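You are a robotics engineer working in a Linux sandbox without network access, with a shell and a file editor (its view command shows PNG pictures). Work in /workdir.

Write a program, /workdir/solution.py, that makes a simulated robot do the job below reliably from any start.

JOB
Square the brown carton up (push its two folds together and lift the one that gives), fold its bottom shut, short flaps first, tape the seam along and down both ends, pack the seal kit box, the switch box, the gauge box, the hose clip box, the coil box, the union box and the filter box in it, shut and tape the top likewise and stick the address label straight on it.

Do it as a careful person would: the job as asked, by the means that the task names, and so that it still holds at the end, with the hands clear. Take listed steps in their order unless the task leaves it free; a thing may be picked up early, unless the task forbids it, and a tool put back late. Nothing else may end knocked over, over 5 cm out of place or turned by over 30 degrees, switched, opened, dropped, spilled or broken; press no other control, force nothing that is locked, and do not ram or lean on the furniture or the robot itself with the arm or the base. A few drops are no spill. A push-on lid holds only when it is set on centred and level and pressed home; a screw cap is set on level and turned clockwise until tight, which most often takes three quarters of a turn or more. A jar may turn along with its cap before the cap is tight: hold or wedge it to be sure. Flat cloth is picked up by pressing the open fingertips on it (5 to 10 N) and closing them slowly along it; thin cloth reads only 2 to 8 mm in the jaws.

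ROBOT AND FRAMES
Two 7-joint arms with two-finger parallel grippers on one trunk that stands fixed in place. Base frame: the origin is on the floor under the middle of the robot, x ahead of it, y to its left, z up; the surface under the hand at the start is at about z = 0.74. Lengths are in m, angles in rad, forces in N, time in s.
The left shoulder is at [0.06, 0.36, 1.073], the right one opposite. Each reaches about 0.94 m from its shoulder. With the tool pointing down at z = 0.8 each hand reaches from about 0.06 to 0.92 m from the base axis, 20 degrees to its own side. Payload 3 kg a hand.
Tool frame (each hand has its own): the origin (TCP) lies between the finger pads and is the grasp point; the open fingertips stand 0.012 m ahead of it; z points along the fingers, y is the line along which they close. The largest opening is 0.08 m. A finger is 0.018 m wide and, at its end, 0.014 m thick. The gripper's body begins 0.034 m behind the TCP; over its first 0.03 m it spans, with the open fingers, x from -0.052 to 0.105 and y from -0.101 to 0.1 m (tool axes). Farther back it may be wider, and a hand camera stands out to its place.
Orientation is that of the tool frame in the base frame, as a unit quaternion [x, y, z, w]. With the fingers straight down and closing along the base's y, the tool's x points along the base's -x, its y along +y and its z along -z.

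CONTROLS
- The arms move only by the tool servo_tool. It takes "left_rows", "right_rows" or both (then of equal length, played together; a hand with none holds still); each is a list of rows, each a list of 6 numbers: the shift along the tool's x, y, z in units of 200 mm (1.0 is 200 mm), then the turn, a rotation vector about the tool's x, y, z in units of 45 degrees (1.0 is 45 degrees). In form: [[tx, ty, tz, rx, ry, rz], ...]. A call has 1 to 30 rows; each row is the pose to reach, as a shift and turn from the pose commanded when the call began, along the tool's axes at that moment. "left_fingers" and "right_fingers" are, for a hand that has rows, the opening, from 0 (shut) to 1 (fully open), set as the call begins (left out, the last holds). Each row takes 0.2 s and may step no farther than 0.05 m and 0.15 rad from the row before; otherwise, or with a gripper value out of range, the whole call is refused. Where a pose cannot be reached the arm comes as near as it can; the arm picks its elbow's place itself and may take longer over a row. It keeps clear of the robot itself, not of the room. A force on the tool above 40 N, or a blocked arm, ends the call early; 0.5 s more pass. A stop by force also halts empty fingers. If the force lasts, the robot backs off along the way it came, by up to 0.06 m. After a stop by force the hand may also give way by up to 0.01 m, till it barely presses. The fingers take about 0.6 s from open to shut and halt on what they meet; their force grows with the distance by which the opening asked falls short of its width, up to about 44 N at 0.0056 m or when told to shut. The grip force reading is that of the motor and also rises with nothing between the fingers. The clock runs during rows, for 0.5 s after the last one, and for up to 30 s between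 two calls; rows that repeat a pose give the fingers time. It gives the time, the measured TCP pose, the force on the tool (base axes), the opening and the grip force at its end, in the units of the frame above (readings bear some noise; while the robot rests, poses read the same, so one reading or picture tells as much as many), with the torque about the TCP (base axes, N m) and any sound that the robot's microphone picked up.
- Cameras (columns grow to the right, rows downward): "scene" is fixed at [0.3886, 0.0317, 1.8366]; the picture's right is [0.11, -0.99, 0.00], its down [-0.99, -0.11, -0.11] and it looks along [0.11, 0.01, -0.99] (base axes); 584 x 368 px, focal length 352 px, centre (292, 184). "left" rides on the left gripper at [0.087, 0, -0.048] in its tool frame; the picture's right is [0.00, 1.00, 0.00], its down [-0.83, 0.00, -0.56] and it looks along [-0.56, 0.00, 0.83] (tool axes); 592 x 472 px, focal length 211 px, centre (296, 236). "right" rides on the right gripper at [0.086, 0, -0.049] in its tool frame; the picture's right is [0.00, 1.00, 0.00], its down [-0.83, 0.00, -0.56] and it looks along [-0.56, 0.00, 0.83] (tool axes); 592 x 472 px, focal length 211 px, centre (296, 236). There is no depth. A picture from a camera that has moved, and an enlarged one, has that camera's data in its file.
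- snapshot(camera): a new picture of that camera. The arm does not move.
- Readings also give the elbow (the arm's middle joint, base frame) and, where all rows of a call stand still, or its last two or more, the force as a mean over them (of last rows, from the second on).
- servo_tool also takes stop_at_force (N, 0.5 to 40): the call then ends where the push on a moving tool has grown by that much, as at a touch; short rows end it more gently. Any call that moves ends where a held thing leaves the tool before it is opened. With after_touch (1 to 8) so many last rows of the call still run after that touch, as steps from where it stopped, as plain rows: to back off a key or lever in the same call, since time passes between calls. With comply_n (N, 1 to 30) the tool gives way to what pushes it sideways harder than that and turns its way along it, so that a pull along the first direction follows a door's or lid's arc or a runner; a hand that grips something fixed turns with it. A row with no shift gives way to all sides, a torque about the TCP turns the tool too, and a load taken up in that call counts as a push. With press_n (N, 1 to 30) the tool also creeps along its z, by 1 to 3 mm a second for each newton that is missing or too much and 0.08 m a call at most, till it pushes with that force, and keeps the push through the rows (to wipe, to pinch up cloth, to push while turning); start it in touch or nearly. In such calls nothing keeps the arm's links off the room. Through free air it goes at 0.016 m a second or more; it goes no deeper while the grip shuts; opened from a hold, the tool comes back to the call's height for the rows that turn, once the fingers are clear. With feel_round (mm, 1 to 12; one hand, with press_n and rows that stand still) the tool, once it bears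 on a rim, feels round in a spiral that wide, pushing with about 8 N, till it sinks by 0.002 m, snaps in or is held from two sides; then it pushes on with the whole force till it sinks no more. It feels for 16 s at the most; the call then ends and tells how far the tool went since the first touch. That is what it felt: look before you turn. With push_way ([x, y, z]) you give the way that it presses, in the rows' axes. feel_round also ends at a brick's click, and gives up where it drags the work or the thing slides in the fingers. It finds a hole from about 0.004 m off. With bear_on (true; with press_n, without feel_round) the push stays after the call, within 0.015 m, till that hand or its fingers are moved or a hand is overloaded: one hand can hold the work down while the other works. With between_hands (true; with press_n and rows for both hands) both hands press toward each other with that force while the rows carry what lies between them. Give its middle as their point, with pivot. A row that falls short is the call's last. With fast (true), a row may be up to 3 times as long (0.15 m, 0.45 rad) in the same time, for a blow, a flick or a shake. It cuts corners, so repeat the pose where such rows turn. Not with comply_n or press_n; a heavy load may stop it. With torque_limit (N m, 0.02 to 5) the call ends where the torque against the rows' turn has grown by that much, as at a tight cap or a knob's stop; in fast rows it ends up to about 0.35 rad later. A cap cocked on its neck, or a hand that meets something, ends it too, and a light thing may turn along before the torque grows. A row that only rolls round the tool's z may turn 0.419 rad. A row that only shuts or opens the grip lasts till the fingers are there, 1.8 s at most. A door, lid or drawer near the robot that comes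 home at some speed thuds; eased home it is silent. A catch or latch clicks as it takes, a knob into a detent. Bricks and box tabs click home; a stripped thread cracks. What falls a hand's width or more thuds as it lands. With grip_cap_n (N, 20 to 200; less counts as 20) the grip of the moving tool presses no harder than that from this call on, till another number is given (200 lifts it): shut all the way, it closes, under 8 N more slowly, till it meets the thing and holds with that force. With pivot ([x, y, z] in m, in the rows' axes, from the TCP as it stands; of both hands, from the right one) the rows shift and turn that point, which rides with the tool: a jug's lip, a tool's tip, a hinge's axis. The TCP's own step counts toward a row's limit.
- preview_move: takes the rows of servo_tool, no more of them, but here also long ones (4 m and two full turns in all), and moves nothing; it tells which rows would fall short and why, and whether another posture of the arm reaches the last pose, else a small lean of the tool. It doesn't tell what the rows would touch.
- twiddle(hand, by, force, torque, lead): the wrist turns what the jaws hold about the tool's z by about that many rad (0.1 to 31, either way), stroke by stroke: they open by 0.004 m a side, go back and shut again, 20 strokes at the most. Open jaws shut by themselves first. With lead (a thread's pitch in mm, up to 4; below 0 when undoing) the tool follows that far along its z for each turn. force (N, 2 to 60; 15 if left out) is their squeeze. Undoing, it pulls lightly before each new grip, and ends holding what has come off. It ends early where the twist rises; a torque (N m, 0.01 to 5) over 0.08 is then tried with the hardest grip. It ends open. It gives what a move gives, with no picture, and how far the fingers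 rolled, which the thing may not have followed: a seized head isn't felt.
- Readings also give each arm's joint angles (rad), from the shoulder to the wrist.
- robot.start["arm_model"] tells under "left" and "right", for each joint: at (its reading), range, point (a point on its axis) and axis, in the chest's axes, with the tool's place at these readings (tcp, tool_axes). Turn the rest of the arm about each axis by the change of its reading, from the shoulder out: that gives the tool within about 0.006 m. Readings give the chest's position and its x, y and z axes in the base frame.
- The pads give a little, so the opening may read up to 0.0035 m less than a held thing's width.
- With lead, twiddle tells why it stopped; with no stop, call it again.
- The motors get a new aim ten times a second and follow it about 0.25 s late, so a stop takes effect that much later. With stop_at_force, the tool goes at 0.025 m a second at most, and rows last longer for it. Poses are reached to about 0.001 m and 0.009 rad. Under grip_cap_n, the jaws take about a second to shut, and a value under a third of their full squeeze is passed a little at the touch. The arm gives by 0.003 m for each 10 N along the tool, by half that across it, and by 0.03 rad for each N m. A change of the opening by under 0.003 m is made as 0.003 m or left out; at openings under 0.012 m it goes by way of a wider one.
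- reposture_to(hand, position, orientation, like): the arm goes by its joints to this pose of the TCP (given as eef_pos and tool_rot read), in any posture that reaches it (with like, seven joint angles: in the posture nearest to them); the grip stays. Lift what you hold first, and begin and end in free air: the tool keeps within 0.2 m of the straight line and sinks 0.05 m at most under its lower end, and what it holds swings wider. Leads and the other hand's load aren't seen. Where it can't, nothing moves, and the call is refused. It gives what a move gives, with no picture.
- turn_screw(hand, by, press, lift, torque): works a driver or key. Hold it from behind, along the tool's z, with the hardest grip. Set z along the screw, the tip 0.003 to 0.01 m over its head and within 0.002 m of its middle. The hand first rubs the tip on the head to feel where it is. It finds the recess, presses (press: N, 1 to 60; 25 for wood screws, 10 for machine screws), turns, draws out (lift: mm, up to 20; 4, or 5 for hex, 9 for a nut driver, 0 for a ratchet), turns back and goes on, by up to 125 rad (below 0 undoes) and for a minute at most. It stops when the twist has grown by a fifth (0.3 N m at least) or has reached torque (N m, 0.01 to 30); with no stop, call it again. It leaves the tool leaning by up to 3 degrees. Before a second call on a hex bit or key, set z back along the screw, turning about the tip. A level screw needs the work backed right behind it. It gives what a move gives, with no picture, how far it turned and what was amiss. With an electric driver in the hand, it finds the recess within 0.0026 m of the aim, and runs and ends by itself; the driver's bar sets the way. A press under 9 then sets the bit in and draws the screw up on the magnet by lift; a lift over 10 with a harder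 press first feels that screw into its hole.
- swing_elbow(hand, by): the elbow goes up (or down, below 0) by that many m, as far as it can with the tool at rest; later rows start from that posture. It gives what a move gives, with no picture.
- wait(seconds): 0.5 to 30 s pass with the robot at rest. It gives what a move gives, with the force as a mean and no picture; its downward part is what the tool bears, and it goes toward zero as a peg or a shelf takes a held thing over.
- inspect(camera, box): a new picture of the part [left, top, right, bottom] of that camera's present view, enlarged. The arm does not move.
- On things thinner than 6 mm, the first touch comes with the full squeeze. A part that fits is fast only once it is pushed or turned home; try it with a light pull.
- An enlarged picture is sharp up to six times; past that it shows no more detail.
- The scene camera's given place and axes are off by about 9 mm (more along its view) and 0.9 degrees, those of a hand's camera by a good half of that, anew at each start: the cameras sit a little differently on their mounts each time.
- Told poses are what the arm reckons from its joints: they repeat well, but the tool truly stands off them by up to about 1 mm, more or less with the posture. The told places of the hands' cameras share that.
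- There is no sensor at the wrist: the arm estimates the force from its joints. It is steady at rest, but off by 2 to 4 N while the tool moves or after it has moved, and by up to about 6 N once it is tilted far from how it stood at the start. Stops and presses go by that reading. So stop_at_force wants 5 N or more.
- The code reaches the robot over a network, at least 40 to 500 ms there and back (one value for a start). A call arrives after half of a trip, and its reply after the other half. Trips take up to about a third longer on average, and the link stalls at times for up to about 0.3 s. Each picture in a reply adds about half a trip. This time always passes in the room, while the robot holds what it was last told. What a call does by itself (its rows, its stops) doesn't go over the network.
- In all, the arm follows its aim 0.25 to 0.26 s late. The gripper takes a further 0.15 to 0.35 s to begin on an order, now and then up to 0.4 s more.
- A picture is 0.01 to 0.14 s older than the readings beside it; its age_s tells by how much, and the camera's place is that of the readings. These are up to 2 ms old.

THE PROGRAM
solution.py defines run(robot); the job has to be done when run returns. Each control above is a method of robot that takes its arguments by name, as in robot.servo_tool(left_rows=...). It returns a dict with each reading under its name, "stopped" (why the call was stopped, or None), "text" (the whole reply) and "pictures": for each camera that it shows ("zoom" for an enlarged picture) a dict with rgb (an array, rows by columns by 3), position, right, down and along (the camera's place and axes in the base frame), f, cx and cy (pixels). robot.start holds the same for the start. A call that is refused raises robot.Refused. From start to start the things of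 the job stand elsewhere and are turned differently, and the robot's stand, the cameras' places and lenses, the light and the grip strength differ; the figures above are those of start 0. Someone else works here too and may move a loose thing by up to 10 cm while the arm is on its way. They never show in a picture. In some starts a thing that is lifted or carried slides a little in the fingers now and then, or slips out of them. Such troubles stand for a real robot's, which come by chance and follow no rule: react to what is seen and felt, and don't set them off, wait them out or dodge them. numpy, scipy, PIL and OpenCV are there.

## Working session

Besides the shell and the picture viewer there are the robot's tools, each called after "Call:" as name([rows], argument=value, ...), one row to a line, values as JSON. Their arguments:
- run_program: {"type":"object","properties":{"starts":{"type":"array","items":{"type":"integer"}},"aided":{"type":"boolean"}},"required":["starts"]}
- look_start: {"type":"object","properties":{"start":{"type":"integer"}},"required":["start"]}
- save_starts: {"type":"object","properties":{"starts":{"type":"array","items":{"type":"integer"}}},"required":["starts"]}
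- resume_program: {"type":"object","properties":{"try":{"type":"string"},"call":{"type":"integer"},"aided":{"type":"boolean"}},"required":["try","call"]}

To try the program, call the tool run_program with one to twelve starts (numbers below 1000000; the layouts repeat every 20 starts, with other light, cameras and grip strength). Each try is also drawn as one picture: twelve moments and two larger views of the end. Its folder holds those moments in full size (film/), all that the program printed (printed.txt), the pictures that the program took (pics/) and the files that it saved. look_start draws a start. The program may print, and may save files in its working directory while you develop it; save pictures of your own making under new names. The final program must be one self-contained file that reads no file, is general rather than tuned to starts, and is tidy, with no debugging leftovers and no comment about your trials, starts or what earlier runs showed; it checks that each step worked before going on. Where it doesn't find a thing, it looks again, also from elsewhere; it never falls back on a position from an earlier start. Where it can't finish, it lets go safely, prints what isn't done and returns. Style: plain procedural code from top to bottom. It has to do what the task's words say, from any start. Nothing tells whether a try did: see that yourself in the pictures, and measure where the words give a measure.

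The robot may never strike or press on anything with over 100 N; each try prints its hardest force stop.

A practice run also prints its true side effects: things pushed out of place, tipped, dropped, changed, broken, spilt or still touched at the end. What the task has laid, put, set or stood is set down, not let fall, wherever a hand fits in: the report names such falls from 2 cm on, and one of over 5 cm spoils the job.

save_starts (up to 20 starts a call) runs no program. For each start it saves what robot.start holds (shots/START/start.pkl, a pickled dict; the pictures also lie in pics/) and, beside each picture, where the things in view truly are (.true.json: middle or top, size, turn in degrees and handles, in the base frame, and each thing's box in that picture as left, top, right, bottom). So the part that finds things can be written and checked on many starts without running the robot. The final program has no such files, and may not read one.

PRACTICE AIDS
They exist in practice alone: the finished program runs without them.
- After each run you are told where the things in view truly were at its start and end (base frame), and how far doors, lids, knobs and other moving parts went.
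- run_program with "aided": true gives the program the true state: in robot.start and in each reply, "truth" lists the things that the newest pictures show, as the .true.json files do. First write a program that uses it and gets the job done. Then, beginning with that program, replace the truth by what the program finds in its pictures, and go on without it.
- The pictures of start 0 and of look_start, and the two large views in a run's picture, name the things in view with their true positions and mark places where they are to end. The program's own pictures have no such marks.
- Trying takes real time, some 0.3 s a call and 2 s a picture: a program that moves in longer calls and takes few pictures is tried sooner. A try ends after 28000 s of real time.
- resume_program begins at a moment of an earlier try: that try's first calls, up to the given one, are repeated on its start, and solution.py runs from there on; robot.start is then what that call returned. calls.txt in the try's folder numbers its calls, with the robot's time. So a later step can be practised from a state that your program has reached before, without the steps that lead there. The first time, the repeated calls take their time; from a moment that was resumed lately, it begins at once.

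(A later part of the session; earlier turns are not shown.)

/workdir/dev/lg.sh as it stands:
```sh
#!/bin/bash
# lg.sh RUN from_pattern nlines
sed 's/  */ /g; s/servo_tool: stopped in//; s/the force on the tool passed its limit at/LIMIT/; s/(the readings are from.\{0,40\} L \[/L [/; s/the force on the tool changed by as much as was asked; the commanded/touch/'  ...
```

```bash
cd /workdir; cat src/e_job.py
```

```text
# ---------------------------------------------------------------- the work place

def spot(yaw):
    return ground(*state["spot"], yaw)


def taping_spot(rim):
    """Where the right hand stays clear of the leaflet at the far end, and the gun of the arm's base at the near one."""
    x = min(0.545, state["leaflet"] - (0.2 if rim == BOTTOM_RIM else 0.24))
    return ground(x, max(state["spot"][1], 2.3 * (0.545 - x) - 0.18), TAPING_YAW)


def choose_spot():
    """The work place: well on the table, clear of the tape gun, and where both arms reach well."""
    state["spot"] = (float(np.clip(state["edge"] + 0.135, 0.48, 0.54)),
                     float(np.clip(state["gun"][1, 3] + 0.33, -0.18, -0.1)))


# ---------------------------------------------------------------- boxes

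def grasp_width(name, box, grasp):
    return float(np.abs(box[:3, :2].T @ grasp[:3, 1]) @ state["sizes"][name][:2])


def finger_gap(width):
    return min(0.08, width + 0.018)


def any_grasps(name, box):
    size = state["sizes"][name]
    return [box @ turn(Z, yaw) @ shift(part * size[yaw % 180 // 90], 0, TABLE + size[2] - 0.004) @ turn(Y, lean) @ down(0, 0, 0)
            for part in (0, 0.25, -0.25) for yaw in (0, 180, 90, 270) if yaw % 180 == 0 or size[0] < 0.065
            for lean in (0, 15, 28)]


def reach_path(grasp, onward):
    """Poses that the arm has to get to in one posture: high up and not too near its shoulder, at a box, and on."""
    outward = grasp[:2, 3] - (0.06, 0.36)
    above = shift(*max(0, 0.38 - np.linalg.norm(outward)) * unit(outward), TABLE + 0.265 - grasp[2, 3]) @ grasp
    return [above, raised(grasp, 0.075), grasp, *onward]


def over_carton(name, grasp):
    return [raised(pose, 0.15) for pose in way_to_carton(name, grasp, spot(PACKING_YAW))[::-6][::-1]]


def best_grasp(name, box, packing, blocks):
    """Of the grasps that the left arm reaches, the one with most room round the hand; None if none has any."""
    grasps, rated = (box_grasps if packing else any_grasps)(name, box), []
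    for index, grasp in enumerate(grasps):
        gap = finger_gap(grasp_width(name, box, grasp))
        room = clearance(np.vstack([carry(raised(grasp, height), hand_points(gap)) for height in (0, 0.05)]), blocks)
        if room > 0.002:
            slack, joints = plan_posture("left", reach_path(grasp, over_carton(name, grasp) if packing else []))
            if slack > (0.07 if packing else 0.03) and abs(solve_arm("left", grasp, joints, 8, 0.1)[0][2]) < 1.1:
                rated.append((min(room, 0.012) + 0.02 * min(slack, 0.3) - 0.001 * grasp[0, 0] - 0.03 * grasp[2, 2]
                              - 0.3 * np.hypot(*(grasp - box)[:2, 3]) - 0.01 * (slack < 0.07), -index))
    return grasps[-max(rated)[1]] if rated else None


def other_boxes(name):
    return [box_block(other, box) for other, box in state["boxes"].items() if other != name]


def pick_box(name, grasp, onward):
    """Take a box, looking at it once more from close above. Gives its pose and the grasp."""
    box = state["boxes"][name]
    offset, width = np.linalg.inv(box) @ grasp, grasp_width(name, box, grasp)
    travel("left", *reach_path(grasp, onward))
    go("left", raised(grasp, 0.075), grip=finger_gap(width))
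    box = confirm_box(name)
    grasp = box @ offset
    go("left", raised(grasp, 0.03), step=0.02)
    if go("left", grasp, step=0.005, touch=12):
        raise Failed(f"the fingers came down on something at the {name}")
    set_grip("left", 0)
    if not -0.006 < opening("left") - width < 0.003:
        raise Failed(f"the fingers did not close on the {name}")
    state["box home"] = grasp
    return box, grasp


def set_box_down(goal):
    """Carry the held box low over the table, let go of it with the hand at a given pose, and rise."""
    start = state["aim"]["left"]
    height = max(start[2, 3] - goal[2, 3], 0.06)
    go("left", raised(start, goal[2, 3] + height - start[2, 3]), raised(goal, height), raised(goal, 0.012), raised(goal, 0.001),
       step=[0.015, 0.03, 0.02, 0.004])
    set_grip("left", finger_gap(opening("left")))
    del state["box home"]
    go("left", raised(goal, 0.2), step=0.03)


def return_box():
    """Bring the held box back to where it was taken, by way of the middle if it is in the carton."""
    if state.get("in carton"):
        leave_carton()
    set_box_down(state["box home"])


def free_way(name, grasp):
    """A shift that takes a box to the left of the work, out of the way and far from the other boxes."""
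    box = state["boxes"][name]
    others = np.array([pose[:2, 3] for other, pose in state["boxes"].items() if other != name] + [[9, 9]])
    places = [(x, y) for x in np.arange(state["edge"] + 0.06, state["leaflet"] - 0.13, 0.015)
              for y in np.arange(state["spot"][1] + 0.27, state["side"] - 0.06, 0.015)]
    places.sort(key=lambda place: 0.03 * np.hypot(place[0] - 0.5, place[1] - 0.25)
                - min(np.linalg.norm(others - place, axis=1).min(), 0.11))
    slack = min(plan_posture("left", reach_path(grasp, []))[0] - 0.01, 0.07)
    for x, y in places[:120:3]:
        way = shift(x - box[0, 3], y - box[1, 3], 0)
        if plan_posture("left", reach_path(grasp, [way @ grasp]))[0] > slack and not in_the_way(name, way @ box):
            return way
    raise Failed(f"there is no free place for the {name}")


def move_aside(wanted, blocks):
    """Take a box to a free place; if the fingers have no room at it, take a neighbour away instead."""
    for name in sorted(state["boxes"], key=lambda name: apart(state["boxes"][wanted], state["boxes"][name])[0])[:4]:
        grasp = best_grasp(name, state["boxes"][name], False, blocks + other_boxes(name))
        if grasp is not None:
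            break
    else:
        raise Failed(f"no room to grasp the {wanted}")
    way = free_way(name, grasp)
    box, grasp = pick_box(name, grasp, [way @ grasp])
    set_box_down(way @ grasp)
    state["boxes"][name] = way @ box


def on_a_side(name):
    return state["sizes"][name][2] > BOXES[name]["size"][2] + 0.005


def best_tipping(name, box, blocks):
    """The hand's path that takes a box which stands on a side and tips it till it will settle flat; None if none fits."""
    def tipping(yaw, lean, tip):
        edge = np.sign(tip) * width / 2
        return [box @ turn(Z, yaw) @ shift(edge, 0, TABLE + 0.002 * part) @ turn(Y, tip * part)
                @ shift(-edge, 0, height - 0.008) @ turn(Y, lean) @ down(0, 0, 0) for part in np.linspace(0, 1, 13)]

    length, width, height = state["sizes"][name]
    points = np.vstack([hand_points(finger_gap(length)), grid_points(0.06, 0.06, (-0.15, -0.21, -0.27))])
    paths = [tipping(yaw, lean, tip) for yaw in (90, 270) for lean, tip in ((-15, 60), (0, 60), (45, -60))]
    rated = [(plan_posture("left", reach_path(path[0], path[4::4]))[0], index) for index, path in enumerate(paths)
             if clearance(np.vstack([carry(pose, points) for pose in path]), blocks) > 0.004]
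    slack, index = max(rated, default=(0, 0))
    return paths[index] if slack > 0.04 else None


def lay_flat(name, path):
    correction = pick_box(name, path[0], path[4::4])[1] @ np.linalg.inv(path[0])
    del state["box home"]
    go("left", *[correction @ pose for pose in path[1:]])
    set_grip("left", finger_gap(opening("left")))
    state["sizes"][name] = BOXES[name]["size"]
    go("left", raised(state["aim"]["left"], 0.2), step=0.03)


def in_the_way(name, box):
    """Whether a box lies where the carton is to be worked on, or where it could not be taken later."""
    flat, low = state["carton"], [TABLE + 0.01]
    sleeve, finger = grid_points(0.137, 0.125, low, 15), grid_points(0.012, 0.012, low) + 0.133 * Y
    swept = [carry(blend(flat, spot(0), part), np.vstack([sleeve, finger])) for part in steps(0, 1, 10)]
    swept += [carry(spot(yaw), grid_points(0.135, 0.1, low, 15)) for yaw in range(0, 180, 20)]
    swept += [carry(blend(spot(yaw), taping_spot(BOTTOM_RIM), part), grid_points(0.135, 0.1, low, 15))
              for yaw in (0, 90) for part in steps(0, 1, 4)]
    if clearance(np.vstack([carry(flat, finger)] + swept), [box_block(name, box)]) < 0.004:
        return True
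    later = [box_block(other, state["boxes"][other]) for other in list(BOXES)[list(BOXES).index(name) + 1:]]
    blocks = fixed_blocks() + later + [carton_block(spot(PACKING_YAW), 0.19)]
    return (best_tipping(name, box, blocks) if on_a_side(name) else best_grasp(name, box, True, blocks)) is None


def pack_box(name):
    """Stow a box, or first make that possible: lay it flat, take it to a free place, or draw the carton away from it."""
    place_carton(spot(PACKING_YAW), TOP_RIM)
    box, fixed = state["boxes"][name], fixed_blocks() + [carton_block(state["carton"], 0.19)]
    blocks = fixed + other_boxes(name)
    way = best_tipping(name, box, blocks) if on_a_side(name) else best_grasp(name, box, True, blocks)
    if way is None:
        if best_grasp(name, box, False, blocks) is None and clearance([[*box[:2, 3], TABLE]], fixed[-1:]) < 0.11:
            away = shift(0, 0.09 * np.sign(state["spot"][1] - box[1, 3]), 0)
            fixed[-1] = carton_block(place_carton(away @ spot(PACKING_YAW), TOP_RIM), 0.19)
        move_aside(name, fixed)
    elif on_a_side(name):
        lay_flat(name, way)
    else:
        stow_box(name, *pick_box(name, way, over_carton(name, way)), blocks)


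def is_packed(name):
    if see_inside(name):
        del state["boxes"][name]
        return True
    see_boxes()
    return False


def is_aside(name):
    see_boxes()
    return not in_the_way(name, state["boxes"][name])


# ---------------------------------------------------------------- trying and checking

def withdraw(hand):
    """Let go and lift the hand clear of the work."""
    pose = state["aim"][hand]
    if pose[2, 3] < TABLE + 0.33:
        set_grip(hand, min(0.08, opening(hand) + 0.015))
        if hand == "left" and state.get("in carton"):
            leave_carton()
            pose = state["aim"][hand]
        back = pose @ shift(0, 0, -0.025)
        go(hand, back, raised(back, max(0, TABLE + 0.33 - back[2, 3])), step=[0.008, 0.025])
    park(hand)


def back_off():
    """Put down what the hands hold, and bring them to their waiting places."""
    call("wait", seconds=1.5)
    if holds("right") and "gun home" in state:
        with suppress(Failed):
            go("right", raised(state["aim"]["right"], 0.03), step=0.01)
        with suppress(Failed):
            withdraw("left")
        with suppress(Failed):
            lay_gun_down()
    if holds("right") and "gun home" in state:
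        with suppress(Failed):
            grasp = gun_grasp(state["gun home"])
            travel("right", raised(grasp, 0.2), grasp)
            lay_gun_down()
    if holds("left") and "box home" in state:
        with suppress(Failed):
            return_box()
    for hand in ("right", "left"):
        with suppress(Failed):
            withdraw(hand)


def carry_out(task, step, done, tries=5):
    """Do a step, and again if need be, till the cameras show that it worked."""
    for _ in range(tries):
        try:
            step()
        except Failed as failure:
            print(f"While trying to {task}: {failure}.")
            back_off()
        if done():
            return
    raise GivenUp(f"could not {task}")


def stands_at(goal, within):
    carton = state["carton"]
    return apart(carton, goal)[0] < within and abs(wrap(yaw_of(carton) - yaw_of(goal), 180)) < 7


def face_like(goal):
    """Of the standing carton's two frames, half a turn apart, take the one nearer to the goal."""
    if abs(wrap(yaw_of(goal) - yaw_of(state["carton"]))) > 90:
        state.update(carton=state["carton"] @ turn(Z, 180), flaps=state["flaps"][[1, 0, 3, 2]])
    return state["carton"]


def place_carton(goal, rim, within=0.012):
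    """Bring the standing carton to a pose: by a long flap while they stand up, else between the hands."""
    def step():
        (swivel if max(state["flaps"][2:]) < 20 else shift_carton)(face_like(goal), goal, rim)

    if not stands_at(goal, within):
        carry_out("bring the carton into place", step, lambda: see_carton({state["lie"]: goal}) and stands_at(goal, within))
    return face_like(goal)


def work_at(task, goal, rim, action, done, within=0.012):
    """Do something to the standing carton at a given pose, and look at the outcome."""
    carry_out(task, lambda: action(place_carton(goal, rim, within)),
              lambda: see_carton({state["lie"]: state["carton"]}) and done())


# ---------------------------------------------------------------- the job

def survey():
    carry_out("find the flat carton", calibrate, lambda: "carton" in state)
    see_table([overview(hand) for hand in HANDS])
    see_gun()
    see_label()
    see_boxes()
    choose_spot()


def clear_space():
    for name in 2 * list(BOXES):
        if in_the_way(name, state["boxes"][name]):
            carry_out(f"move the {name} aside", lambda: move_aside(name, fixed_blocks()), lambda: is_aside(name))


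def square_carton():
    carry_out("square the carton up", lambda: square_up(state["carton"], min(state["rack"], 78), spot(0)),
              lambda: see_carton({"lying": spot(0)}) and abs(state["rack"] - 90) < 8)


def stand_carton():
    carry_out("stand the carton bottom up", lambda: stand_up(state["carton"], spot(0)),
              lambda: see_carton({"bottom up": spot(90), "lying": spot(0)}) == "bottom up")


def shut_bottom():
    def fold_long(carton):
        if max(state["flaps"][2:]) < 20:
            crease_short_flaps(carton)
        fold_long_flaps(carton, BOTTOM_RIM)

    work_at("fold the short bottom flaps", spot(90), BOTTOM_RIM,
            lambda carton: fold_short_flaps(carton, BOTTOM_RIM, 3), lambda: min(state["flaps"][:2]) > 30)
    work_at("fold the long bottom flaps", taping_spot(BOTTOM_RIM), BOTTOM_RIM, fold_long,
            lambda: min(state["flaps"][2:]) > 30)


def return_gun():
    take_gun()
    lay_gun_down()
    park()


def tape_seam(end, rim):
    work_at(f"tape the {end}", taping_spot(rim), rim, lambda carton: run_tape(carton, rim),
            lambda: min(state["flaps"][2:]) > 75 and see_tape(rim))
    if "gun home" in state:
        carry_out("put the tape gun back", return_gun, lambda: "gun home" not in state)


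def tape_bottom():
    tape_seam("bottom", BOTTOM_RIM)


def turn_over():
    carry_out("tip the carton on its end", lambda: turn_on_end(place_carton(spot(0), BOTTOM_RIM), spot(0)),
              lambda: see_carton({"on end": spot(0), "bottom up": spot(0)}) == "on end")
    carry_out("stand the carton upright", lambda: turn_upright(state["carton"], spot(PACKING_YAW)),
              lambda: see_carton({"upright": spot(PACKING_YAW), "on end": spot(0)}) == "upright")


def pack_boxes():
    for name in BOXES:
        carry_out(f"pack the {name}", lambda: pack_box(name), lambda: is_packed(name), 9)


def shut_top():
    state["spot"] = state["spot"][0], -0.08
    work_at("fold the short top flaps", spot(-90), TOP_RIM,
            lambda carton: fold_short_flaps(carton, TOP_RIM, 15), lambda: min(state["flaps"][:2]) > 30)
    folding_spot = ground(max(taping_spot(TOP_RIM)[0, 3], 0.525), state["spot"][1], TAPING_YAW)
    work_at("fold the long top flaps", folding_spot, TOP_RIM, fold_top_long_flaps,
            lambda: min(state["flaps"][2:]) > 30)


def tape_top():
    tape_seam("top", TOP_RIM)


def stick_label():
    goal = taping_spot(TOP_RIM) @ turn(Z, LABEL_YAW - TAPING_YAW)
    work_at("stick the label on", goal, TOP_RIM, lay_label, see_label_on_carton, 0.035)
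    work_at("press the label down", goal, TOP_RIM, lambda _: press_label(state["label"]), see_label_on_carton, 0.1)
    offset = np.linalg.inv(state["carton"]) @ state["label"]
    if abs(wrap(yaw_of(offset), 180)) > 8 or abs(offset[0, 3]) > 0.06 or abs(offset[1, 3]) > 0.054:
        raise Failed("the label is not straight on the carton")


STAGES = [
    ("looking the table over", survey),
    ("making room", clear_space),
    ("squaring the carton up", square_carton),
    ("standing it bottom up", stand_carton),
    ("folding the bottom shut", shut_bottom),
    ("taping the bottom", tape_bottom),
    ("turning the carton over", turn_over),
    ("packing the boxes", pack_boxes),
    ("folding the top shut", shut_top),
    ("taping the top", tape_top),
    ("sticking the label on", stick_label),
]


def run(robot):
    begin(robot)
    for index, (_, stage) in enumerate(STAGES):
        try:
            stage()
        except Exception as failure:
            back_off()
            print(f"Stopped: {failure}. Not done: {', '.join(name for name, _ in STAGES[index:])}.")
            return
    print("The carton is packed, taped and labelled.")
```

```bash
cd /workdir; grep -n "^def " src/c_steps.py; sed -n '/^def box_grasps/,/^def fold_top_long/p' src/c_steps.py | head -120; cat src/b_const.py
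```

```text
4:def both(pose_for, *values):
9:def travel_both(paths):
14:def square_up(flat, first, goal):
61:def clamp_paths(*stations, pitch=10):
68:def quarter_turn(start, end, rolls, half_width, lift, spread):
83:def tip_over(start, end, rolls, half_width, lift, spread=0.06):
95:def stand_up(sleeve, goal):
103:def slide_across(carton, turned, goal):
116:def push_along(carton, distance):
130:def shift_carton(carton, goal, rim):
142:def turn_on_end(carton, goal):
147:def turn_upright(on_end, goal):
152:def swivel(carton, goal, rim):
174:def flap_push(frame, hinge, side, angle, reach, gap=0.0, along=0.0):
184:def fold_pair(frame, hinge, along, furthest, seconds):
201:def fold_short_flaps(carton, rim, seconds):
206:def fold_long_flaps(carton, rim):
210:def crease_short_flaps(carton):
223:def fold_top_long_flaps(carton):
260:def gun_grasp(gun):
264:def gun_points():
272:def swing_gun(lying, standing, parts):
288:def take_gun():
306:def lay_gun_down():
317:def steadying(carton, top, height):
322:def run_tape(carton, rim):
382:def box_grasps(name, box):
389:def upright_path(start, end, first_yaw, last_yaw):
396:def hand_yaw(pose):
401:def way_to_carton(name, grasp, carton):
408:def leave_carton():
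418:def stow_box(name, box, grasp, blocks):
449:def label_pinch(back=0.0, height=0.0):
454:def label_over(carton, x, height):
460:def take_label(carton):
473:def lay_label(carton):
499:def press_label(label):
def box_grasps(name, box):
    """The ways to take a box across its width, offset so that it lands in its lane."""
    size, (_, lane_y, _, _, _) = BOXES[name]["size"], BOXES[name]["stow"]
    yaws = (0, 180) if size[0] - size[1] > 0.003 else (0, 90, 180, 270)
    return [box @ turn(Z, yaw) @ down(CAMERA_OFFSET - lane_y, 0, TABLE + size[2]) for yaw in yaws]


def upright_path(start, end, first_yaw, last_yaw):
    """Level poses from one point to another, turning about the vertical between two given yaws."""
    count = 1 + int(max(abs(last_yaw - first_yaw) / 8, apart(start, end)[0] / 0.025))
    return [down(*(start[:3, 3] + part * (end[:3, 3] - start[:3, 3])), first_yaw + part * (last_yaw - first_yaw))
            for part in steps(0, 1, count)]


def hand_yaw(pose):
    """The yaw of an upright left hand, unwrapped to the range of its wrist."""
    return wrap(yaw_of(pose @ np.linalg.inv(down(0, 0, 0))) + 70) - 70


def way_to_carton(name, grasp, carton):
    """The hand's path, at the height of its grasp, to the box's lane in the carton."""
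    lane = BOXES[name]["stow"][0]
    end = carton @ shift(0, lane * CAMERA_OFFSET, grasp[2, 3])
    return upright_path(grasp, end, hand_yaw(grasp), yaw_of(carton) + 90 * lane)


def leave_carton():
    """Lift the left hand out of the open carton, by way of its middle."""
    local = np.linalg.inv(state["carton"]) @ state["aim"]["left"]
    lane = np.sign(local[1, 3])
    middle = state["carton"] @ down(0, lane * CAMERA_OFFSET, TABLE + 0.16, 90 * lane)
    go("left", state["carton"] @ raised(local, max(0, TABLE + 0.085 - local[2, 3])), middle, raised(middle, 0.105),
       step=[0.015, 0.015, 0.03])
    state["in carton"] = False


def stow_box(name, box, grasp, blocks):
    """Carry the held box into the carton, set it down in its lane and push it to the end if it goes there."""
    (length, width, height), (lane, _, lean, support, push) = BOXES[name]["size"], BOXES[name]["stow"]

    def at(x, z, tilt=0):
        return state["carton"] @ shift(x, lane * CAMERA_OFFSET, z) @ turn(Y, tilt) @ down(0, 0, 0, 90 * lane)

    x = -0.031 if lean else 0.0
    low = max(TABLE + 0.033 + 0.002 * bool(lean), TABLE + support + height * cos(lean) + width / 2 * sin(lean) + 0.002)
    load = carry(np.linalg.inv(grasp) @ box, grid_points(length / 2, width / 2, [TABLE], 3))
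    path = skim([grasp] + way_to_carton(name, grasp, state["carton"]), np.vstack([load, hand_points(width)]), blocks)
    go("left", raised(grasp, 0.02), *path, step=[0.012] + [0.04] * len(path))
    confirm_carton("right")
    state["in carton"] = True
    go("left", at(0, TABLE + 0.16), at(x, low + 0.05, lean), at(x, low + 0.015, lean), at(x, low, lean),
       step=[0.03, 0.012, 0.02, 0.004])
    set_grip("left", width + 0.012)
    del state["box home"]
    go("left", at(x + 0.02 * sin(lean), low + 0.025, lean), step=0.01)
    if push:
        go("left", at(0.003, TABLE + support + height + 0.025), step=0.02)
        set_grip("left", 0)
        go("left", at(0.003, TABLE + 0.034), at(-0.006, TABLE + 0.034), step=[0.01, 0.004])
        for gap in steps(0, push, 4):
            go("left", grip=gap)
        go("left", at(0, TABLE + 0.06), step=0.01)
    leave_carton()


# ---------------------------------------------------------------- label

def label_pinch(back=0.0, height=0.0):
    tip = tool([-0.034 - back, 0, FEEDER_TOP + 0.018 + height], [cos(40), 0, -sin(40)], -Y)
    return state["label"] @ tip @ shift(0, 0, -0.012)


def label_over(carton, x, height):
    """The hand that holds the label steeply over the left flap, the label's crease at x and this height."""
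    crease = tool([x - 0.015, LABEL_SIDE, TOP_RIM + CARD + height], [cos(60), 0, -sin(60)], -Y)
    return carton @ crease @ shift(0, 0, -0.034)


def take_label(carton):
    """Pinch the end that overhangs the feeder, lift the label off and bring it beside the carton."""
    travel("right", label_pinch(0.03, 0.08), label_pinch(0.03), label_pinch(), label_pinch(0.03, 0.2),
           over=carton_block(carton, TOP_RIM + CARD - TABLE))
    confirm_label()
    go("right", label_pinch(0.03), label_pinch(0, -0.008), label_pinch(), step=[0.03, 0.008, 0.004], grip=0.05)
    set_grip("right", 0)
    go("right", label_pinch(0, 0.03), label_pinch(0.03, 0.2), step=[0.006, 0.025])
    with suppress(Failed):
        travel("right", shift(0, -0.1, 0) @ label_over(carton, 0.045, 0.18), label_over(carton, 0.045, 0.07),
               label_over(carton, -0.04, 0), label_over(carton, -0.04, 0.15))


def lay_label(carton):
    """Touch the label's far end down and unroll it; the left hand pins it while the right one draws off the glue."""
    def pinning(height):
        """Shut, the left fingers steady the carton beyond the label; open, the nearer one rests on its far end."""
        place = shift(0.095, LABEL_SIDE + 0.006, TOP_RIM + CARD + 0.013 + height)
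        return carton @ place @ turn(Z, -20) @ tool([0, 0, 0], [0, -sin(48), -cos(48)], Y)

    travel("right", state["feeder"] @ down(-0.08, 0, TABLE + 0.28))
    see_label()
    confirm_carton("left")
    travel("left", pinning(0.14), pinning(0))
    go("left", pinning(0.02), pinning(-0.006), step=[0.04, 0.003], grip=0)
    take_label(carton)
    go("right", label_over(carton, 0.045, 0.1), step=0.025)
    go("right", *[label_over(carton, 0.076 - 0.076 * cos(angle), 0.076 * sin(angle) + 0.002)
                  for angle in steps(70, 0, 18)], step=0.02)
    go("left", pinning(0.018), step=0.006)
    set_grip("left", 0.08)
    go("left", pinning(-0.006), pinning(-0.006), step=0.003)
    set_grip("right", 0.03)
    go("right", label_over(carton, -0.015, -0.004), label_over(carton, -0.045, -0.004), label_over(carton, -0.055, 0.03),
       label_over(carton, -0.055, 0.15), step=[0.004, 0.004, 0.006, 0.03])
    go("left", pinning(0.03), shift(0, 0.08, 0) @ pinning(0.15), step=[0.01, 0.045])
    park()


def press_label(label):
    """Dab the label down from end to end."""
    def at(x, height):

# ---------------------------------------------------------------- the things

CARD, FLAP, SLOT = 0.0035, 0.086, 0.003
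HALF_LONG, HALF_SHORT = 0.12, 0.0853
FLAT_RACK = 2.1                                         # angle between the walls of the flat carton
BOTTOM_RIM, TOP_RIM = TABLE + 0.1865, TABLE + 0.1025    # height of the long flaps' creases, for either end up
CAMERA_OFFSET = 0.0265                                  # a hand fits in the carton this far off its middle
GUN_GRIP, ROLLER, ROLL = 0.059, (0.2327, -0.0364), (0.13, 0.0265)    # from the middle of the gun's handle
ROLLER_RADIUS, ROLL_RADIUS = 0.0115, 0.0543
FEEDER_TOP = TABLE + 0.075
LABEL_SIDE = 0.044                                      # the label's middle lies this far left of the seam
TAPING_YAW, PACKING_YAW, LABEL_YAW = 28, -26, -15

# "stow": the lane, the box's distance from the seam, the hand's lean, the height of what the box
# rests on, and the opening to which the fingers spread to push the box to the carton's end.
BOXES = {
    "seal kit box": {"colour": "orange", "size": (0.090, 0.052, 0.024), "stow": (1, 0.032, 25, 0.0035, 0)},
    "switch box": {"colour": "purple", "size": (0.072, 0.042, 0.028), "stow": (1, 0.036, 25, 0.031, 0.08)},
    "gauge box": {"colour": "pale", "size": (0.055, 0.055, 0.036), "stow": (-1, 0.047, 25, 0.0035, 0.066)},
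    "hose clip box": {"colour": "red", "size": (0.060, 0.048, 0.030), "stow": (-1, 0.037, 0, 0.0035, 0)},
    "coil box": {"colour": "blue", "size": (0.052, 0.046, 0.040), "stow": (1, 0.034, 0, 0.0035, 0)},
    "union box": {"colour": "green", "size": (0.058, 0.040, 0.026), "stow": (1, 0.034, 0, 0.0435, 0)},
    "filter box": {"colour": "yellow", "size": (0.042, 0.042, 0.038), "stow": (-1, 0.034, 0, 0.0335, 0)},
}


# ---------------------------------------------------------------- room for the hands

def block(pose, *half_size):
    return np.linalg.inv(pose), np.array(half_size)


def box_block(name, box):
    half = np.array(state["sizes"][name]) / 2
    return block(raised(box, TABLE + half[2]), *half)


def carton_block(carton, height):
    return block(raised(carton, TABLE + height / 2), 0.13, 0.095, height / 2)


def fixed_blocks():
    """The table, the label feeder, and the leaflet that leans back at the table's far side."""
    leaflet = shift(state["leaflet"], 0.1, TABLE) @ turn(Y, 27) @ shift(0.05, 0, 0.15)
    return [block(shift(0.6, 0, TABLE - 0.5), 1, 1, 0.5), block(leaflet, 0.05, 0.5, 0.15),
            block(state["feeder"] @ shift(0.014, 0, TABLE), 0.073, 0.062, FEEDER_TOP - TABLE + 0.012)]


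def hand_blocks(hand):
    """The gripper's body, its camera and the wrist."""
    pose = state["aim"][hand]
    return [block(pose @ shift(0, 0, -0.065), 0.032, 0.104, 0.035), block(pose @ shift(0, 0, -0.2), 0.055, 0.055, 0.1),
            block(pose @ shift(CAMERA_OFFSET, 0, -0.065), 0.079, 0.03, 0.035)]


def clearance(points, blocks):
    return min((np.abs(carry(back, points)) - half).max(axis=1).min() for back, half in blocks)


def grid_points(half_x, half_y, heights, count=5):
    spread = np.linspace(-1, 1, count)
    return np.array([[half_x * x, half_y * y, z] for x in spread for y in spread for z in heights])


def hand_points(gap):
    """Points on the fingers, the gripper's body and the camera, in the hand's frame."""
    fingers = [[x, side * (gap / 2 + thick), z] for x in (-0.009, 0, 0.009) for side in (1, -1)
               for thick, z in ((0, 0.012), (0.014, 0.012), (0.024, -0.015))]
    return np.vstack([fingers, grid_points(0.032, 0.1, (-0.034, -0.09)),
                      grid_points(0.0785, 0.03, (-0.034, -0.09)) + CAMERA_OFFSET * X])


def skim(path, points, blocks, margin=0.02):
    """Raise the poses of a path just enough that the hand and its load pass over what is in the way."""
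    heights = [next((height for height in np.arange(0, 0.35, 0.01)
                     if clearance(carry(raised(pose, height), points), blocks) > margin), 0.35) for pose in path]
    return [raised(pose, max(height - 0.03 * max(0, abs(index - other) - 1) for other, height in enumerate(heights)))
            for index, pose in enumerate(path)]
```

```bash
cd /workdir; dev/lg.sh 106_start27 'stage 7' 70 220
```

```text
== stage 7 packing the boxes: call 201 t=496
 seal kit box [ 0.518 0.36 54.424] err [ 0.6 -0.8] 0.4
 switch box [ 0.809 0.255 -7.164] err [1.2 2.8] -0.2
 gauge box [ 0.794 0.352 11.21 ] err [0.3 3.4] 0.2
 call 252 t=603  row 3 (left hand): LIMIT 56 N L [0.5324, -0.124, 0.8107] [-1.9, -1.0, 4.2] R [0.4501, -0.3698, 1.1605] [-0.3, -0.7, -0.7]
 follow 260 moved 10.6 mm 0.1 deg
 hose clip box [ 0.625 0.304 157.806] err [1.4 2.4] -0.2
 call 269 t=640  row 13 (left hand): LIMIT 52 N L [0.5339, -0.1286, 0.8261] [-1.1, -0.2, -1.0] R [0.4501, -0.37, 1.1602] [0.0, 0.1, -0.7]
 not inside hose clip box
 hose clip box [ 0.629 0.305 157.331] err [2. 2.5] 0.3
 call 292 t=689  row 8 (left hand): the held thing left the tool; the commanded pose is now the measured o L [0.5982, 0.2043, 0.8407] [0.0, 0.2, -1.0] R [0.4502, -0.3699, 1.1603] [-0.5, -0.2, -1.1]
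 not inside hose clip box
 hose clip box [ 0.593 0.269 153.515] err [-1.5 -0. ] -0.5
 call 312 t=732  row 13 (left hand): LIMIT 44 N L [0.5362, -0.1297, 0.8296] [-2.5, 0.7, 3.9] R [0.4498, -0.3704, 1.1603] [0.3, -0.9, -1.9]
 not inside hose clip box
 hose clip box [ 0.593 0.268 153.763] err [-1.9 -0.4] -0.2
 call 336 t=791  row 13 (left hand): LIMIT 44 N L [0.5407, -0.1354, 0.8278] [-0.7, 0.8, 3.2] R [0.4501, -0.3701, 1.1602] [0.6, -0.3, 0.0]
 follow 347 moved 4.4 mm 0.1 deg
 not inside hose clip box
 carton upright [ 0.541 -0.101 -25.799] rack 91.1 [-1. 0. -1. 0.] share 0.92 err [-36.9 -76.9] 0.2
 hose clip box [ 0.591 0.268 153.283] err [-1.6 -0.3] 0.3
 call 370 t=872  row 12 (left hand): LIMIT 59 N L [0.5314, -0.1256, 0.8307] [0.8, 0.2, 2.7] R [0.4504, -0.3702, 1.1599] [0.5, -0.3, -1.0]
 not inside hose clip box
 hose clip box [ 0.591 0.267 153.197] err [-2.1 0.5] 0.2
 call 392 t=925  row 13 (left hand): the held thing left the tool; the commanded pose is now the measured L [0.5652, 0.0658, 0.9887] [-1.3, 0.6, 1.1] R [0.4503, -0.3699, 1.1603] [-0.4, -0.3, -2.1]
 not inside hose clip box
 hose clip box [ 0.564 0.094 11.726] err [1.8 1. ] 0.7
 not inside hose clip box
 hose clip box [ 0.473 0.292 11.273] err [0.4 3.3] 0.3
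 call 428 t=1003  row 13 (left hand): LIMIT 46 N L [0.5316, -0.1297, 0.8288] [-0.6, 1.3, 5.2] R [0.45, -0.3701, 1.1604] [-0.5, -2.2, -0.8]
 not inside hose clip box
 hose clip box [ 0.472 0.295 11.138] err [0.7 3.3] 0.1
 call 453 t=1060  row 13 (left hand): LIMIT 44 N L [0.5313, -0.1292, 0.829] [-0.9, 1.7, 6.0] R [0.45, -0.3701, 1.1603] [-0.3, 0.6, -0.7]
 not inside hose clip box
Stopped: could not pack the hose clip box. Not done: packing the boxes, folding the top shut, taping the top, sticking the label on.
== end: call 471 t=1102
```

```bash
cd /workdir; sed -n 240,270p runs/106_start27/calls.txt | cut -c1-200; ls runs/106_start27/ | head -80; sed -n '/^def call/,/^def solve_arm/p' src/a_base.py
```

```text
240 576.8 s servo_tool
241 577.1 s snapshot
242 578.7 s servo_tool
243 580.9 s servo_tool
244 583.4 s servo_tool
245 589.2 s servo_tool
246 589.5 s snapshot
247 593.8 s servo_tool
248 596.5 s servo_tool
249 597.9 s servo_tool
250 599.6 s servo_tool
251 602.0 s servo_tool
252 603.3 s servo_tool
253 605.6 s wait
254 607.4 s servo_tool
255 610.4 s servo_tool
256 612.4 s servo_tool
257 615.3 s reposture_to
258 618.4 s reposture_to
259 618.7 s snapshot
260 619.1 s snapshot
261 622.4 s reposture_to
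262 624.1 s servo_tool
263 624.4 s snapshot
264 626.1 s servo_tool
265 628.2 s servo_tool
266 630.8 s servo_tool
267 635.9 s servo_tool
268 636.1 s snapshot
269 639.6 s servo_tool
270 641.9 s wait
calls.txt
film
film.png
log.txt
pics
printed.txt
solution.py
state0.pkl
state1.pkl
state2.pkl
state3.pkl
state4.pkl
state5.pkl
state6.pkl
state7.pkl
v002_calibrate_left.pkl
v004_calibrate_right.pkl
v006_calibrate_left.pkl
v008_calibrate_left.pkl
v010_calibrate_left.pkl
v012_calibrate_left.pkl
v014_calibrate_right.pkl
v016_calibrate_right.pkl
v018_calibrate_right.pkl
v020_calibrate_right.pkl
v021_stage_left.pkl
v022_stage_right.pkl
v023_seegun_right.pkl
v024_seelabel_right.pkl
v025_seeboxes_left.pkl
v027_seeboxes_left.pkl
v030_confirmbox_left.pkl
v038_seeboxes_left.pkl
v040_seeboxes_left.pkl
v044_confirmcarton_left.pkl
v045_confirmcarton_right.pkl
v057_seecarton_left.pkl
v058_seecarton_right.pkl
v061_confirmcarton_left.pkl
v062_confirmcarton_right.pkl
v070_seecarton_left.pkl
v071_seecarton_right.pkl
v074_confirmcarton_left.pkl
v075_confirmcarton_right.pkl
v083_seecarton_left.pkl
v084_seecarton_right.pkl
v086_confirmcarton_right.pkl
v093_seecarton_left.pkl
v094_seecarton_right.pkl
v096_confirmcarton_left.pkl
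v097_confirmcarton_right.pkl
v104_confirmcarton_left.pkl
v105_confirmcarton_right.pkl
v113_seecarton_left.pkl
v114_seecarton_right.pkl
v116_confirmcarton_left.pkl
v117_confirmcarton_right.pkl
v120_seegun_right.pkl
v122_confirmgun_right.pkl
v126_takegun_right.pkl
v129_seeguntilt_right.pkl
v131_seeguntilt_right.pkl
v140_seeguntilt_right.pkl
v156_seecarton_left.pkl
v157_seecarton_right.pkl
v158_seetape_left.pkl
v159_seetape_right.pkl
v161_seetape_left.pkl
v165_confirmcarton_left.pkl
v166_confirmcarton_right.pkl
v174_seecarton_left.pkl
v175_seecarton_right.pkl
v178_confirmcarton_left.pkl
v179_confirmcarton_right.pkl
v187_seecarton_left.pkl
v188_seecarton_right.pkl
v191_confirmcarton_left.pkl
v192_confirmcarton_right.pkl
v200_seecarton_left.pkl
v201_seecarton_right.pkl
def call(control, **arguments):
    try:
        reply = getattr(state["robot"], control)(**arguments)
    except state["robot"].Refused as refusal:
        raise Failed(f"the robot refused a move ({refusal})") from refusal
    state["reply"] = {**state["reply"], **reply}
    return reply


def pose_of(hand):
    pose = shift(*state["reply"][hand + "_eef_pos"])
    pose[:3, :3] = Rotation.from_quat(state["reply"][hand + "_tool_rot"]).as_matrix()
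    return pose


def opening(hand):
    return state["reply"][hand + "_gripper_width"]


def force_on(hand):
    return np.array(state["reply"][hand + "_ft_force"], float)


def holds(hand):
    """Whether the fingers are shut on something."""
    return state["grips"][hand] == 0 and opening(hand) > 0.008


def move(paths, step=0.045, grip=None, touch=None):
    """Lead hands through lists of poses together, by at most `step` a row (one value or one a pose).

    With `touch` the move ends where the push has grown by that many newtons, and tells if it did.
    """
    count = max(len(path) for path in paths.values())
    paths = {hand: [state["aim"][hand]] + list(path) + [path[-1]] * (count - len(path))
             for hand, path in paths.items()}
    rows = []
    for index, limit in enumerate(np.broadcast_to(step, count)):
        gaps = np.array([apart(path[index], path[index + 1]) for path in paths.values()])
        pieces = int(np.ceil(max(1, gaps[:, 0].max() / limit, gaps[:, 1].max() / min(0.14, 14 * limit))))
        rows += [{hand: blend(path[index], path[index + 1], part) for hand, path in paths.items()}
                 for part in steps(0, 1, pieces)]
    while rows:
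        aim = state["aim"]
        size = next((index for index, row in enumerate(rows[:30])
                     if any(apart(aim[hand], row[hand])[1] > 2.8 for hand in row)), 30)
        batch, rows = rows[:size], rows[size:]
        arguments = {} if touch is None else {"stop_at_force": touch}
        for hand in paths:
            back = np.linalg.inv(aim[hand])
            arguments[hand + "_rows"] = [[*map(float, (back @ row[hand])[:3, 3] / 0.2),
                                          *map(float, twist(aim[hand], row[hand]) / (np.pi / 4))] for row in batch]
            if grip is not None:
                arguments[hand + "_fingers"] = state["grips"][hand] = float(np.clip(grip / 0.08, 0, 1))
        stopped = call("servo_tool", **arguments)["stopped"]
        misses = np.array([apart(pose_of(hand), batch[-1][hand]) for hand in paths])
        astray = misses[:, 0].max() > 0.018 or misses[:, 1].max() > 0.09
        aim.update({hand: pose_of(hand) for hand in (HANDS if stopped else paths)} if stopped or astray else batch[-1])
        if stopped and touch is not None:
            return True
        if stopped or astray:
            raise Failed(stopped or "a hand fell short of its pose")
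    return False


def go(hand, *poses, **options):
    return move({hand: poses or [state["aim"][hand]]}, **options)


def set_grip(hand, width):
    go(hand, *[state["aim"][hand]] * 4, grip=width)


def arm_chain(hand, joints):
    """The hand's pose at these joint angles (rad), how it changes with each of them, and where the wrist is."""
    model, chest = state["arms"][hand], state["chest"]
    pose, points, axes = chest, [], []
    for point, axis, change in zip(model["point"], model["axis"], joints - model["at"]):
        points.append(carry(pose, point))
        axes.append(pose[:3, :3] @ axis)
        swing = turn(axis, np.degrees(change))
        swing[:3, 3] = point - swing[:3, :3] @ point
        pose = pose @ swing
    pose = pose @ tool(model["tcp"], model["tool_axes"][2], model["tool_axes"][0])
    axes = np.array(axes)
    return pose, np.vstack([np.cross(axes, pose[:3, 3] - points).T, 0.3 * axes.T]), points[5]


def solve_arm(hand, goal, joints, rounds, pull):
```

```bash
cd /workdir; cat src/d2_see.py
```

```text
# ---------------------------------------------------------------- where to look from

def place_of(pose):
    return [pose[0, 3], pose[1, 3], yaw_of(pose)]


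def overview(hand):
    """A picture from high over the hand's half of the table."""
    visit(hand, shift(0.36, 0.29 * HANDS[hand] - 0.05, TABLE + 0.45) @ turn(Y, -10) @ down(0, 0, 0))
    return look(hand)


def views_round(hand, point, yaws, height):
    """Pictures of a point on the table, one by one, from those of several sides that the arm gets to."""
    for yaw in yaws:
        pose = ground(*point, yaw) @ down(0.086 - 0.5 * height, 0, TABLE + height)
        if plan_posture(hand, [pose])[0] > 0.05:
            with suppress(Failed):
                travel(hand, pose)
                yield look(hand)


def seek(name, finder, *sources):
    """Look for a thing in one picture after another till it is found."""
    for view in chain(*sources):
        pose = finder([view])
        if pose is not None:
            return pose
    raise Failed(f"the {name} is nowhere to be seen")


# ---------------------------------------------------------------- the table and the cameras

def calibrate():
    """Find how the cameras really sit on the hands, from pictures of the flat carton from several sides."""
    def mount(values):
        return shift(*values[:3]) @ turn(X, values[3]) @ turn(Y, values[4]) @ turn(Z, values[5])

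    def flat(values, view=None):
        return carton_shape("lying", [*values[:3], FLAT_RACK, 0, 0, 0, 0])

    def as_seen(values, view):
        error = mount(values[3:9] if view["hand"] == "left" else values[9:])
        return carry(np.linalg.inv(error @ view["back"]) @ view["back"], flat(values))

    starts = [[x, y, yaw] for x in (0.4, 0.5, 0.6, 0.7) for y in (-0.2, -0.1, 0, 0.1) for yaw in (-25, 0, 25)]
    views = [overview(hand) for hand in HANDS]
    place = search(flat, starts, (0.03, 0.03, 8), views, "card")
    middle = carry(ground(*place), [0, -0.085, 0])[:2]
    for hand, yaws in (("left", (-20, -75, -130)), ("right", (-15, 40, 90))):
        views += views_round(hand, middle, yaws, 0.3)
        views.append(overview(hand))
    values, _ = refine(as_seen, place.tolist() + [0] * 12, [0.02, 0.02, 5] + 2 * ([0.005] * 3 + [0.5] * 3),
                       views, "card", (10, 5, 2, 2))
    if min(edge_share([view], as_seen(values, view), "card") for view in views) < 0.5:
        raise Failed("the pictures of the flat carton do not agree")
    state["mounts"] = {"left": mount(values[3:9]), "right": mount(values[9:])}
    state.update(lie="lying", carton=ground(*values[:3]), rack=FLAT_RACK, flaps=np.zeros(4))


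def see_table(views):
    """Find the table's front edge and left side, and the foot of the leaflet at its back."""
    xs, ys = np.arange(0.2, 1.05, 0.004), np.arange(-0.5, 0.8, 0.004)
    points = np.stack(np.meshgrid(xs, ys, [TABLE], indexing="ij"), axis=-1)[:, :, 0]
    top, white = (sum(sample(likeness(view, colours), project(view, points)) for view in views) > 0
                  for colours in ("dark card", "white"))
    state["edge"] = xs[np.argmax(top[:, ys < 0.35].mean(axis=1) > 0.7)]
    front = (xs > state["edge"]) & (xs < state["edge"] + 0.35)
    state["side"] = ys[::-1][np.argmax(top[front].mean(axis=0)[::-1] > 0.6)]
    state["leaflet"] = xs[np.argmax((white[:, ys < 0.35].sum(axis=1) > 60) & (xs > state["edge"] + 0.3))]


# ---------------------------------------------------------------- the loose things

def find(model, groups, views, colours, least=0.55, possible=lambda values: True):
    """The pose of a thing that lies on a level, from several groups of starts, and how well it fits; None if badly."""
    fits = [refine(model, search(model, starts, (0.008, 0.008, 8), views, colours), (0.005, 0.005, 6), views, colours)
            for starts in groups]
    values, share = max((fit for fit in fits if possible(fit[0])), key=lambda fit: fit[1], default=(None, 0))
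    return ground(*values) if share > least else None, share


def at_blobs(views, colours, height, depth, yaws):
    places = []
    for place in [place for view in views for place in blobs(view, colours, height, depth)]:
        if all(np.linalg.norm(place - other) > 0.02 for other in places):
            places.append(place)
    return [[[*place, yaw] for yaw in yaws] for place in places]


def find_box(name, views, near=None):
    """Where a box lies. It is taken to have the same side up as before, unless another fits clearly better."""
    def free(place):
        handle = block(raised(state["gun"], TABLE), 0.08, 0.02, 0.05)
        return clearance([[*place[:2], TABLE + 0.02]], fixed_blocks() + [handle]) > 0.005

    (length, width, height), colour = BOXES[name]["size"], BOXES[name]["colour"]
    lies = [state["sizes"][name], (length, width, height), (length, height, width), (width, height, length)]
    found, least, yaws = None, 0.55, range(0, 180, 15)
    for size in dict.fromkeys(lies):
        if near is None:
            groups = at_blobs(views, colour, TABLE + size[2] / 2, state["leaflet"] - 0.03, yaws)
        else:
            groups = [[place_of(near)] if size == lies[0] else [[*near[:2, 3], yaw] for yaw in yaws]]
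        box, share = find(lambda values, view: box_shape(size, values), groups, views, colour, least, free)
        least = max(least, share + 0.15, 0.7)
        if box is not None:
            found, state["sizes"][name] = box, size
            if near is None:
                break
    return found


def find_gun(views, near=None):
    groups = [[place_of(near)]] if near is not None else at_blobs(
        views, "blue", TABLE + 0.03, state["leaflet"], range(0, 360, 15))
    return find(gun_shape, groups, views, "blue tape")[0]


def find_label(views, height, near=None):
    groups = [[place_of(near)]] if near is not None else at_blobs(
        views, "white", height, state["leaflet"] + 0.2, range(-90, 90, 15))
    label = find(lambda values, view: label_shape(values, height), groups, views, "white", 0.75)[0]
    return None if label is None else ground(*label[:2, 3], wrap(yaw_of(label), 180))


def still_there(name, old, new):
    if new is None or apart(old, new)[0] > 0.02 or apart(old, new)[1] > 0.25:
        raise Failed(f"the {name} is no longer where it was seen")
    return new


def see_boxes():
    """Find the boxes that are not packed yet, looking from more sides for any that the first pictures miss."""
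    field = state["leaflet"] - 0.18, state["side"] - 0.33
    first = [overview("left"), *views_round("left", field, (-90,), 0.36)]
    for name in state["boxes"]:
        box = find_box(name, first)
        state["boxes"][name] = box if box is not None else seek(
            name, lambda views: find_box(name, views), first, views_round("left", field, (-30, -150, 30), 0.36),
            map(overview, HANDS), views_round("right", (state["edge"] + 0.25, -0.35), (0, 70), 0.36), map(overview, ["right"]))


def confirm_box(name):
    old, size = state["boxes"][name], state["sizes"][name]
    state["boxes"][name] = still_there(name, old, find_box(name, [look("left")], old))
    if state["sizes"][name] != size:
        raise Failed(f"the {name} has another side up than it seemed")
    return state["boxes"][name]


def see_gun():
    field = state["edge"] + 0.2, state["gun"][1, 3] if "gun" in state else -0.45
    state["gun"] = seek("tape gun", find_gun, map(look, ["right"]), views_round("right", field, (0, 50, -50), 0.36),
                        map(overview, ["right"]))


def confirm_gun():
    state["gun"] = still_there("tape gun", state["gun"], find_gun([look("right")], state["gun"]))


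def handle_tilt():
    """The angle of the held gun's handle about the line on which the jaws close, from how wide it looks."""
    def handle(values, view):
        held = pose_of("right") @ shift(0, values[0], 0) @ turn(Z, values[1]) @ turn(Y, values[2])
        return [cuboid(held, (0.02, -0.011, -0.012), (0.09, 0.011, 0))]

    return search(handle, [[0, 0, tilt] for tilt in range(-20, 21, 4)], (0.002, 2, 2), [look("right")], "blue")[2]


def see_gun_tilt():
    state["gun tilt"] = handle_tilt() - state["gun level"]
    if abs(state["gun tilt"]) > 15:
        raise Failed("the tape gun has slid too far in the fingers")


def see_label():
    def on_feeder(views):
        label = find_label(views, FEEDER_TOP)
        return label if label is not None and apart(label, state.get("feeder", label))[0] < 0.11 else None

    field = state["leaflet"] - 0.04, state["feeder"][1, 3] if "feeder" in state else -0.33
    state["label"] = state["feeder"] = seek("label", on_feeder, map(look, ["right"]),
                                            views_round("right", field, (0, 40, -40), 0.33))


def confirm_label():
    state["label"] = still_there("label", state["label"], find_label([look("right")], FEEDER_TOP, state["label"]))


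def see_label_on_carton():
    """Whether the label lies flat on the carton's top."""
    label = find_label([look(hand) for hand in HANDS], TOP_RIM + CARD, state["carton"] @ shift(0, LABEL_SIDE, 0))
    if label is not None:
        state["label"] = label
    return label is not None


# ---------------------------------------------------------------- the carton

def fit_carton(lie, places, views):
    """The carton's values in one lie that fit the pictures best, and the share of its outline that matches."""
    def model(values, view):
        return carton_shape(lie, values)

    racks = (FLAT_RACK, 45, 90, 130) if lie == "lying" else (90,)
    folds = [(0, 0, 0, 0)]
    if lie in ("bottom up", "upright"):
        folds += [(62, 62, 0, 0), (88, 88, 52, 52), (90, 90, 90, 90)]
    free = np.full(4, len(folds) > 1)
    found = [search(model, [[*place, rack, *fold] for place in places], [0.02, 0.02, 6] + [0] * 5, views, "card")
             for rack in racks for fold in folds]
    values = search(model, found, [0.005, 0.005, 2, 8 * (lie == "lying"), *(24 * free)], views, "card")
    return refine(model, values, [0.005, 0.005, 2, 2, *(1 + 5 * free)], views, "card", (5, 3, 2))


def see_carton(guesses):
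    """Look at the carton with both hands clear, first for the guessed lies and poses, then for any."""
    park()
    views = [look(hand) for hand in HANDS]
    fits = [(*fit_carton(lie, [place_of(pose)], views), lie) for lie, pose in guesses.items()]
    if max(share for _, share, _ in fits) < 0.65:
        views += [overview(hand) for hand in HANDS]
        places = [state["carton"][:2, 3] + (x, y) for x in (-0.07, 0, 0.07) for y in (-0.07, 0, 0.07)]
        fits = [(*fit_carton(lie, [(*place, yaw_of(pose) + yaw) for place in places], views), lie)
                for lie, pose in guesses.items() for yaw in (0, 35, -35, 70, -70)]
        park()
    values, share, lie = max(fits, key=lambda fit: fit[1])
    if share < 0.5:
        raise Failed("the carton cannot be made out")
    state.update(lie=lie, carton=ground(*values[:3]), rack=values[3], flaps=np.minimum(values[4:], 90))
    return lie


def follow_carton(views):
    """Where these pictures put the carton, taken in the shape in which it was last seen."""
    def model(values, view):
        return carton_shape(state["lie"], [*values, state["rack"], *state["flaps"]])

    old = place_of(state["carton"])
    new, share = refine(model, search(model, [old], (0.02, 0.02, 6), views, "card"), (0.004, 0.004, 2), views, "card")
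    old, old_share = refine(model, old, (0.002, 0.002, 1), views, "card")
    return ground(*(new if share > old_share + 0.1 else old))


def confirm_carton(*hands):
    distance, angle = apart(state["carton"], follow_carton([look(hand) for hand in hands]))
    if distance > 0.008 or angle > 0.08:
        raise Failed("the carton is no longer where it was seen")


def see_inside(name):
    """Whether the box lies in the open carton."""
    lane, colour = BOXES[name]["stow"][0], BOXES[name]["colour"].replace("pale", "grey")
    visit("left", state["carton"] @ down(0, lane * CAMERA_OFFSET, TABLE + 0.265, 90 * lane))
    view = look("left")
    state["carton"] = follow_carton([view, look("right")])
    inside = silhouette(view, [cuboid(state["carton"], (-0.115, -0.08, TABLE + 0.005), (0.115, 0.08, TABLE + 0.07))])
    patch = cv2.morphologyEx((likeness(view, colour) > 0) * inside, cv2.MORPH_CLOSE, np.ones((3, 3)))
    return cv2.morphologyEx(patch, cv2.MORPH_OPEN, np.ones((9, 9))).sum() > 250


def see_tape(rim):
    """Whether tape, richer in colour than the card beside it, lies along the seam and down both ends."""
    carton, top = state["carton"], rim + CARD
    views = [look(hand) for hand in HANDS]
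    views += islice(views_round("left", carry(carton, [0.12, 0, 0])[:2], (-115, -100), top - TABLE + 0.17), 1)
    park()
    strips = [(Z, [[x, y, top] for x in np.linspace(-0.105, 0.105, 15)]) for y in (-0.007, 0.007)]
    strips += [(end * X, [[end * (HALF_LONG + CARD), 0, top - z] for z in np.linspace(0.012, 0.032, 6)]) for end in (1, -1)]
    for normal, points in strips:
        richer = np.zeros(len(points))
        for view in views:
            facing = unit(carry(np.linalg.inv(view["back"] @ carton), [0, 0, 0]) - points[0]) @ normal
            left, middle, right = (sample(view["hsv"][..., 1] * view["free"],
                                          project(view, carry(carton, np.add(points, y * Y)))[None])[0] for y in (0.055, 0, -0.055))
            if facing > 0.15:
                richer = np.maximum(richer, middle - np.maximum(np.maximum(left, right), 0.38))
        if (richer > 0.05).mean() < 0.8:
            return False
    return True
```

```bash
cd /workdir; ls runs/106_start27/ | grep -E "^v2[3-9]"; cat dev/pv.py; python3 dev/pv.py /tmp/a.png 2 1 runs/106_start27/v2{46,59,60}*.pkl runs/106_start27/v241*.pkl
```

```text
v237_seeinside_left.pkl
v238_seeinside_right.pkl
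v241_confirmbox_left.pkl
v246_confirmcarton_right.pkl
v259_seeinside_left.pkl
v260_seeinside_right.pkl
v263_confirmbox_left.pkl
v268_confirmcarton_right.pkl
v280_seeinside_left.pkl
v281_seeinside_right.pkl
v283_seeboxes_left.pkl
v285_seeboxes_left.pkl
v288_confirmbox_left.pkl
v298_seeinside_left.pkl
v299_seeinside_right.pkl
"""pv.py out cols scale pkl... : montage of logged pictures"""
import sys,pickle,cv2,numpy as np,os
out,cols,sc=sys.argv[1],int(sys.argv[2]),float(sys.argv[3]); ims=[]
for f in sys.argv[4:]:
    d=pickle.load(open(f,'rb')); im=cv2.imdecode(d['png'],1)
    im=cv2.resize(im,None,fx=sc,fy=sc,interpolation=cv2.INTER_AREA if sc<1 else cv2.INTER_CUBIC)
    cv2.putText(im,f.split('/')[-2]+' '+os.path.basename(f)[:-4],(3,13),0,0.42,(0,255,255),1); ims.append(im)
w=max(i.shape[1] for i in ims);h=max(i.shape[0] for i in ims)
W=np.zeros((h*((len(ims)+cols-1)//cols),w*cols,3),np.uint8)
for k,i in enumerate(ims): W[(k//cols)*h:(k//cols)*h+i.shape[0],(k%cols)*w:(k%cols)*w+i.shape[1]]=i
cv2.imwrite(out,W); print(W.shape)
(944, 1184, 3)
```

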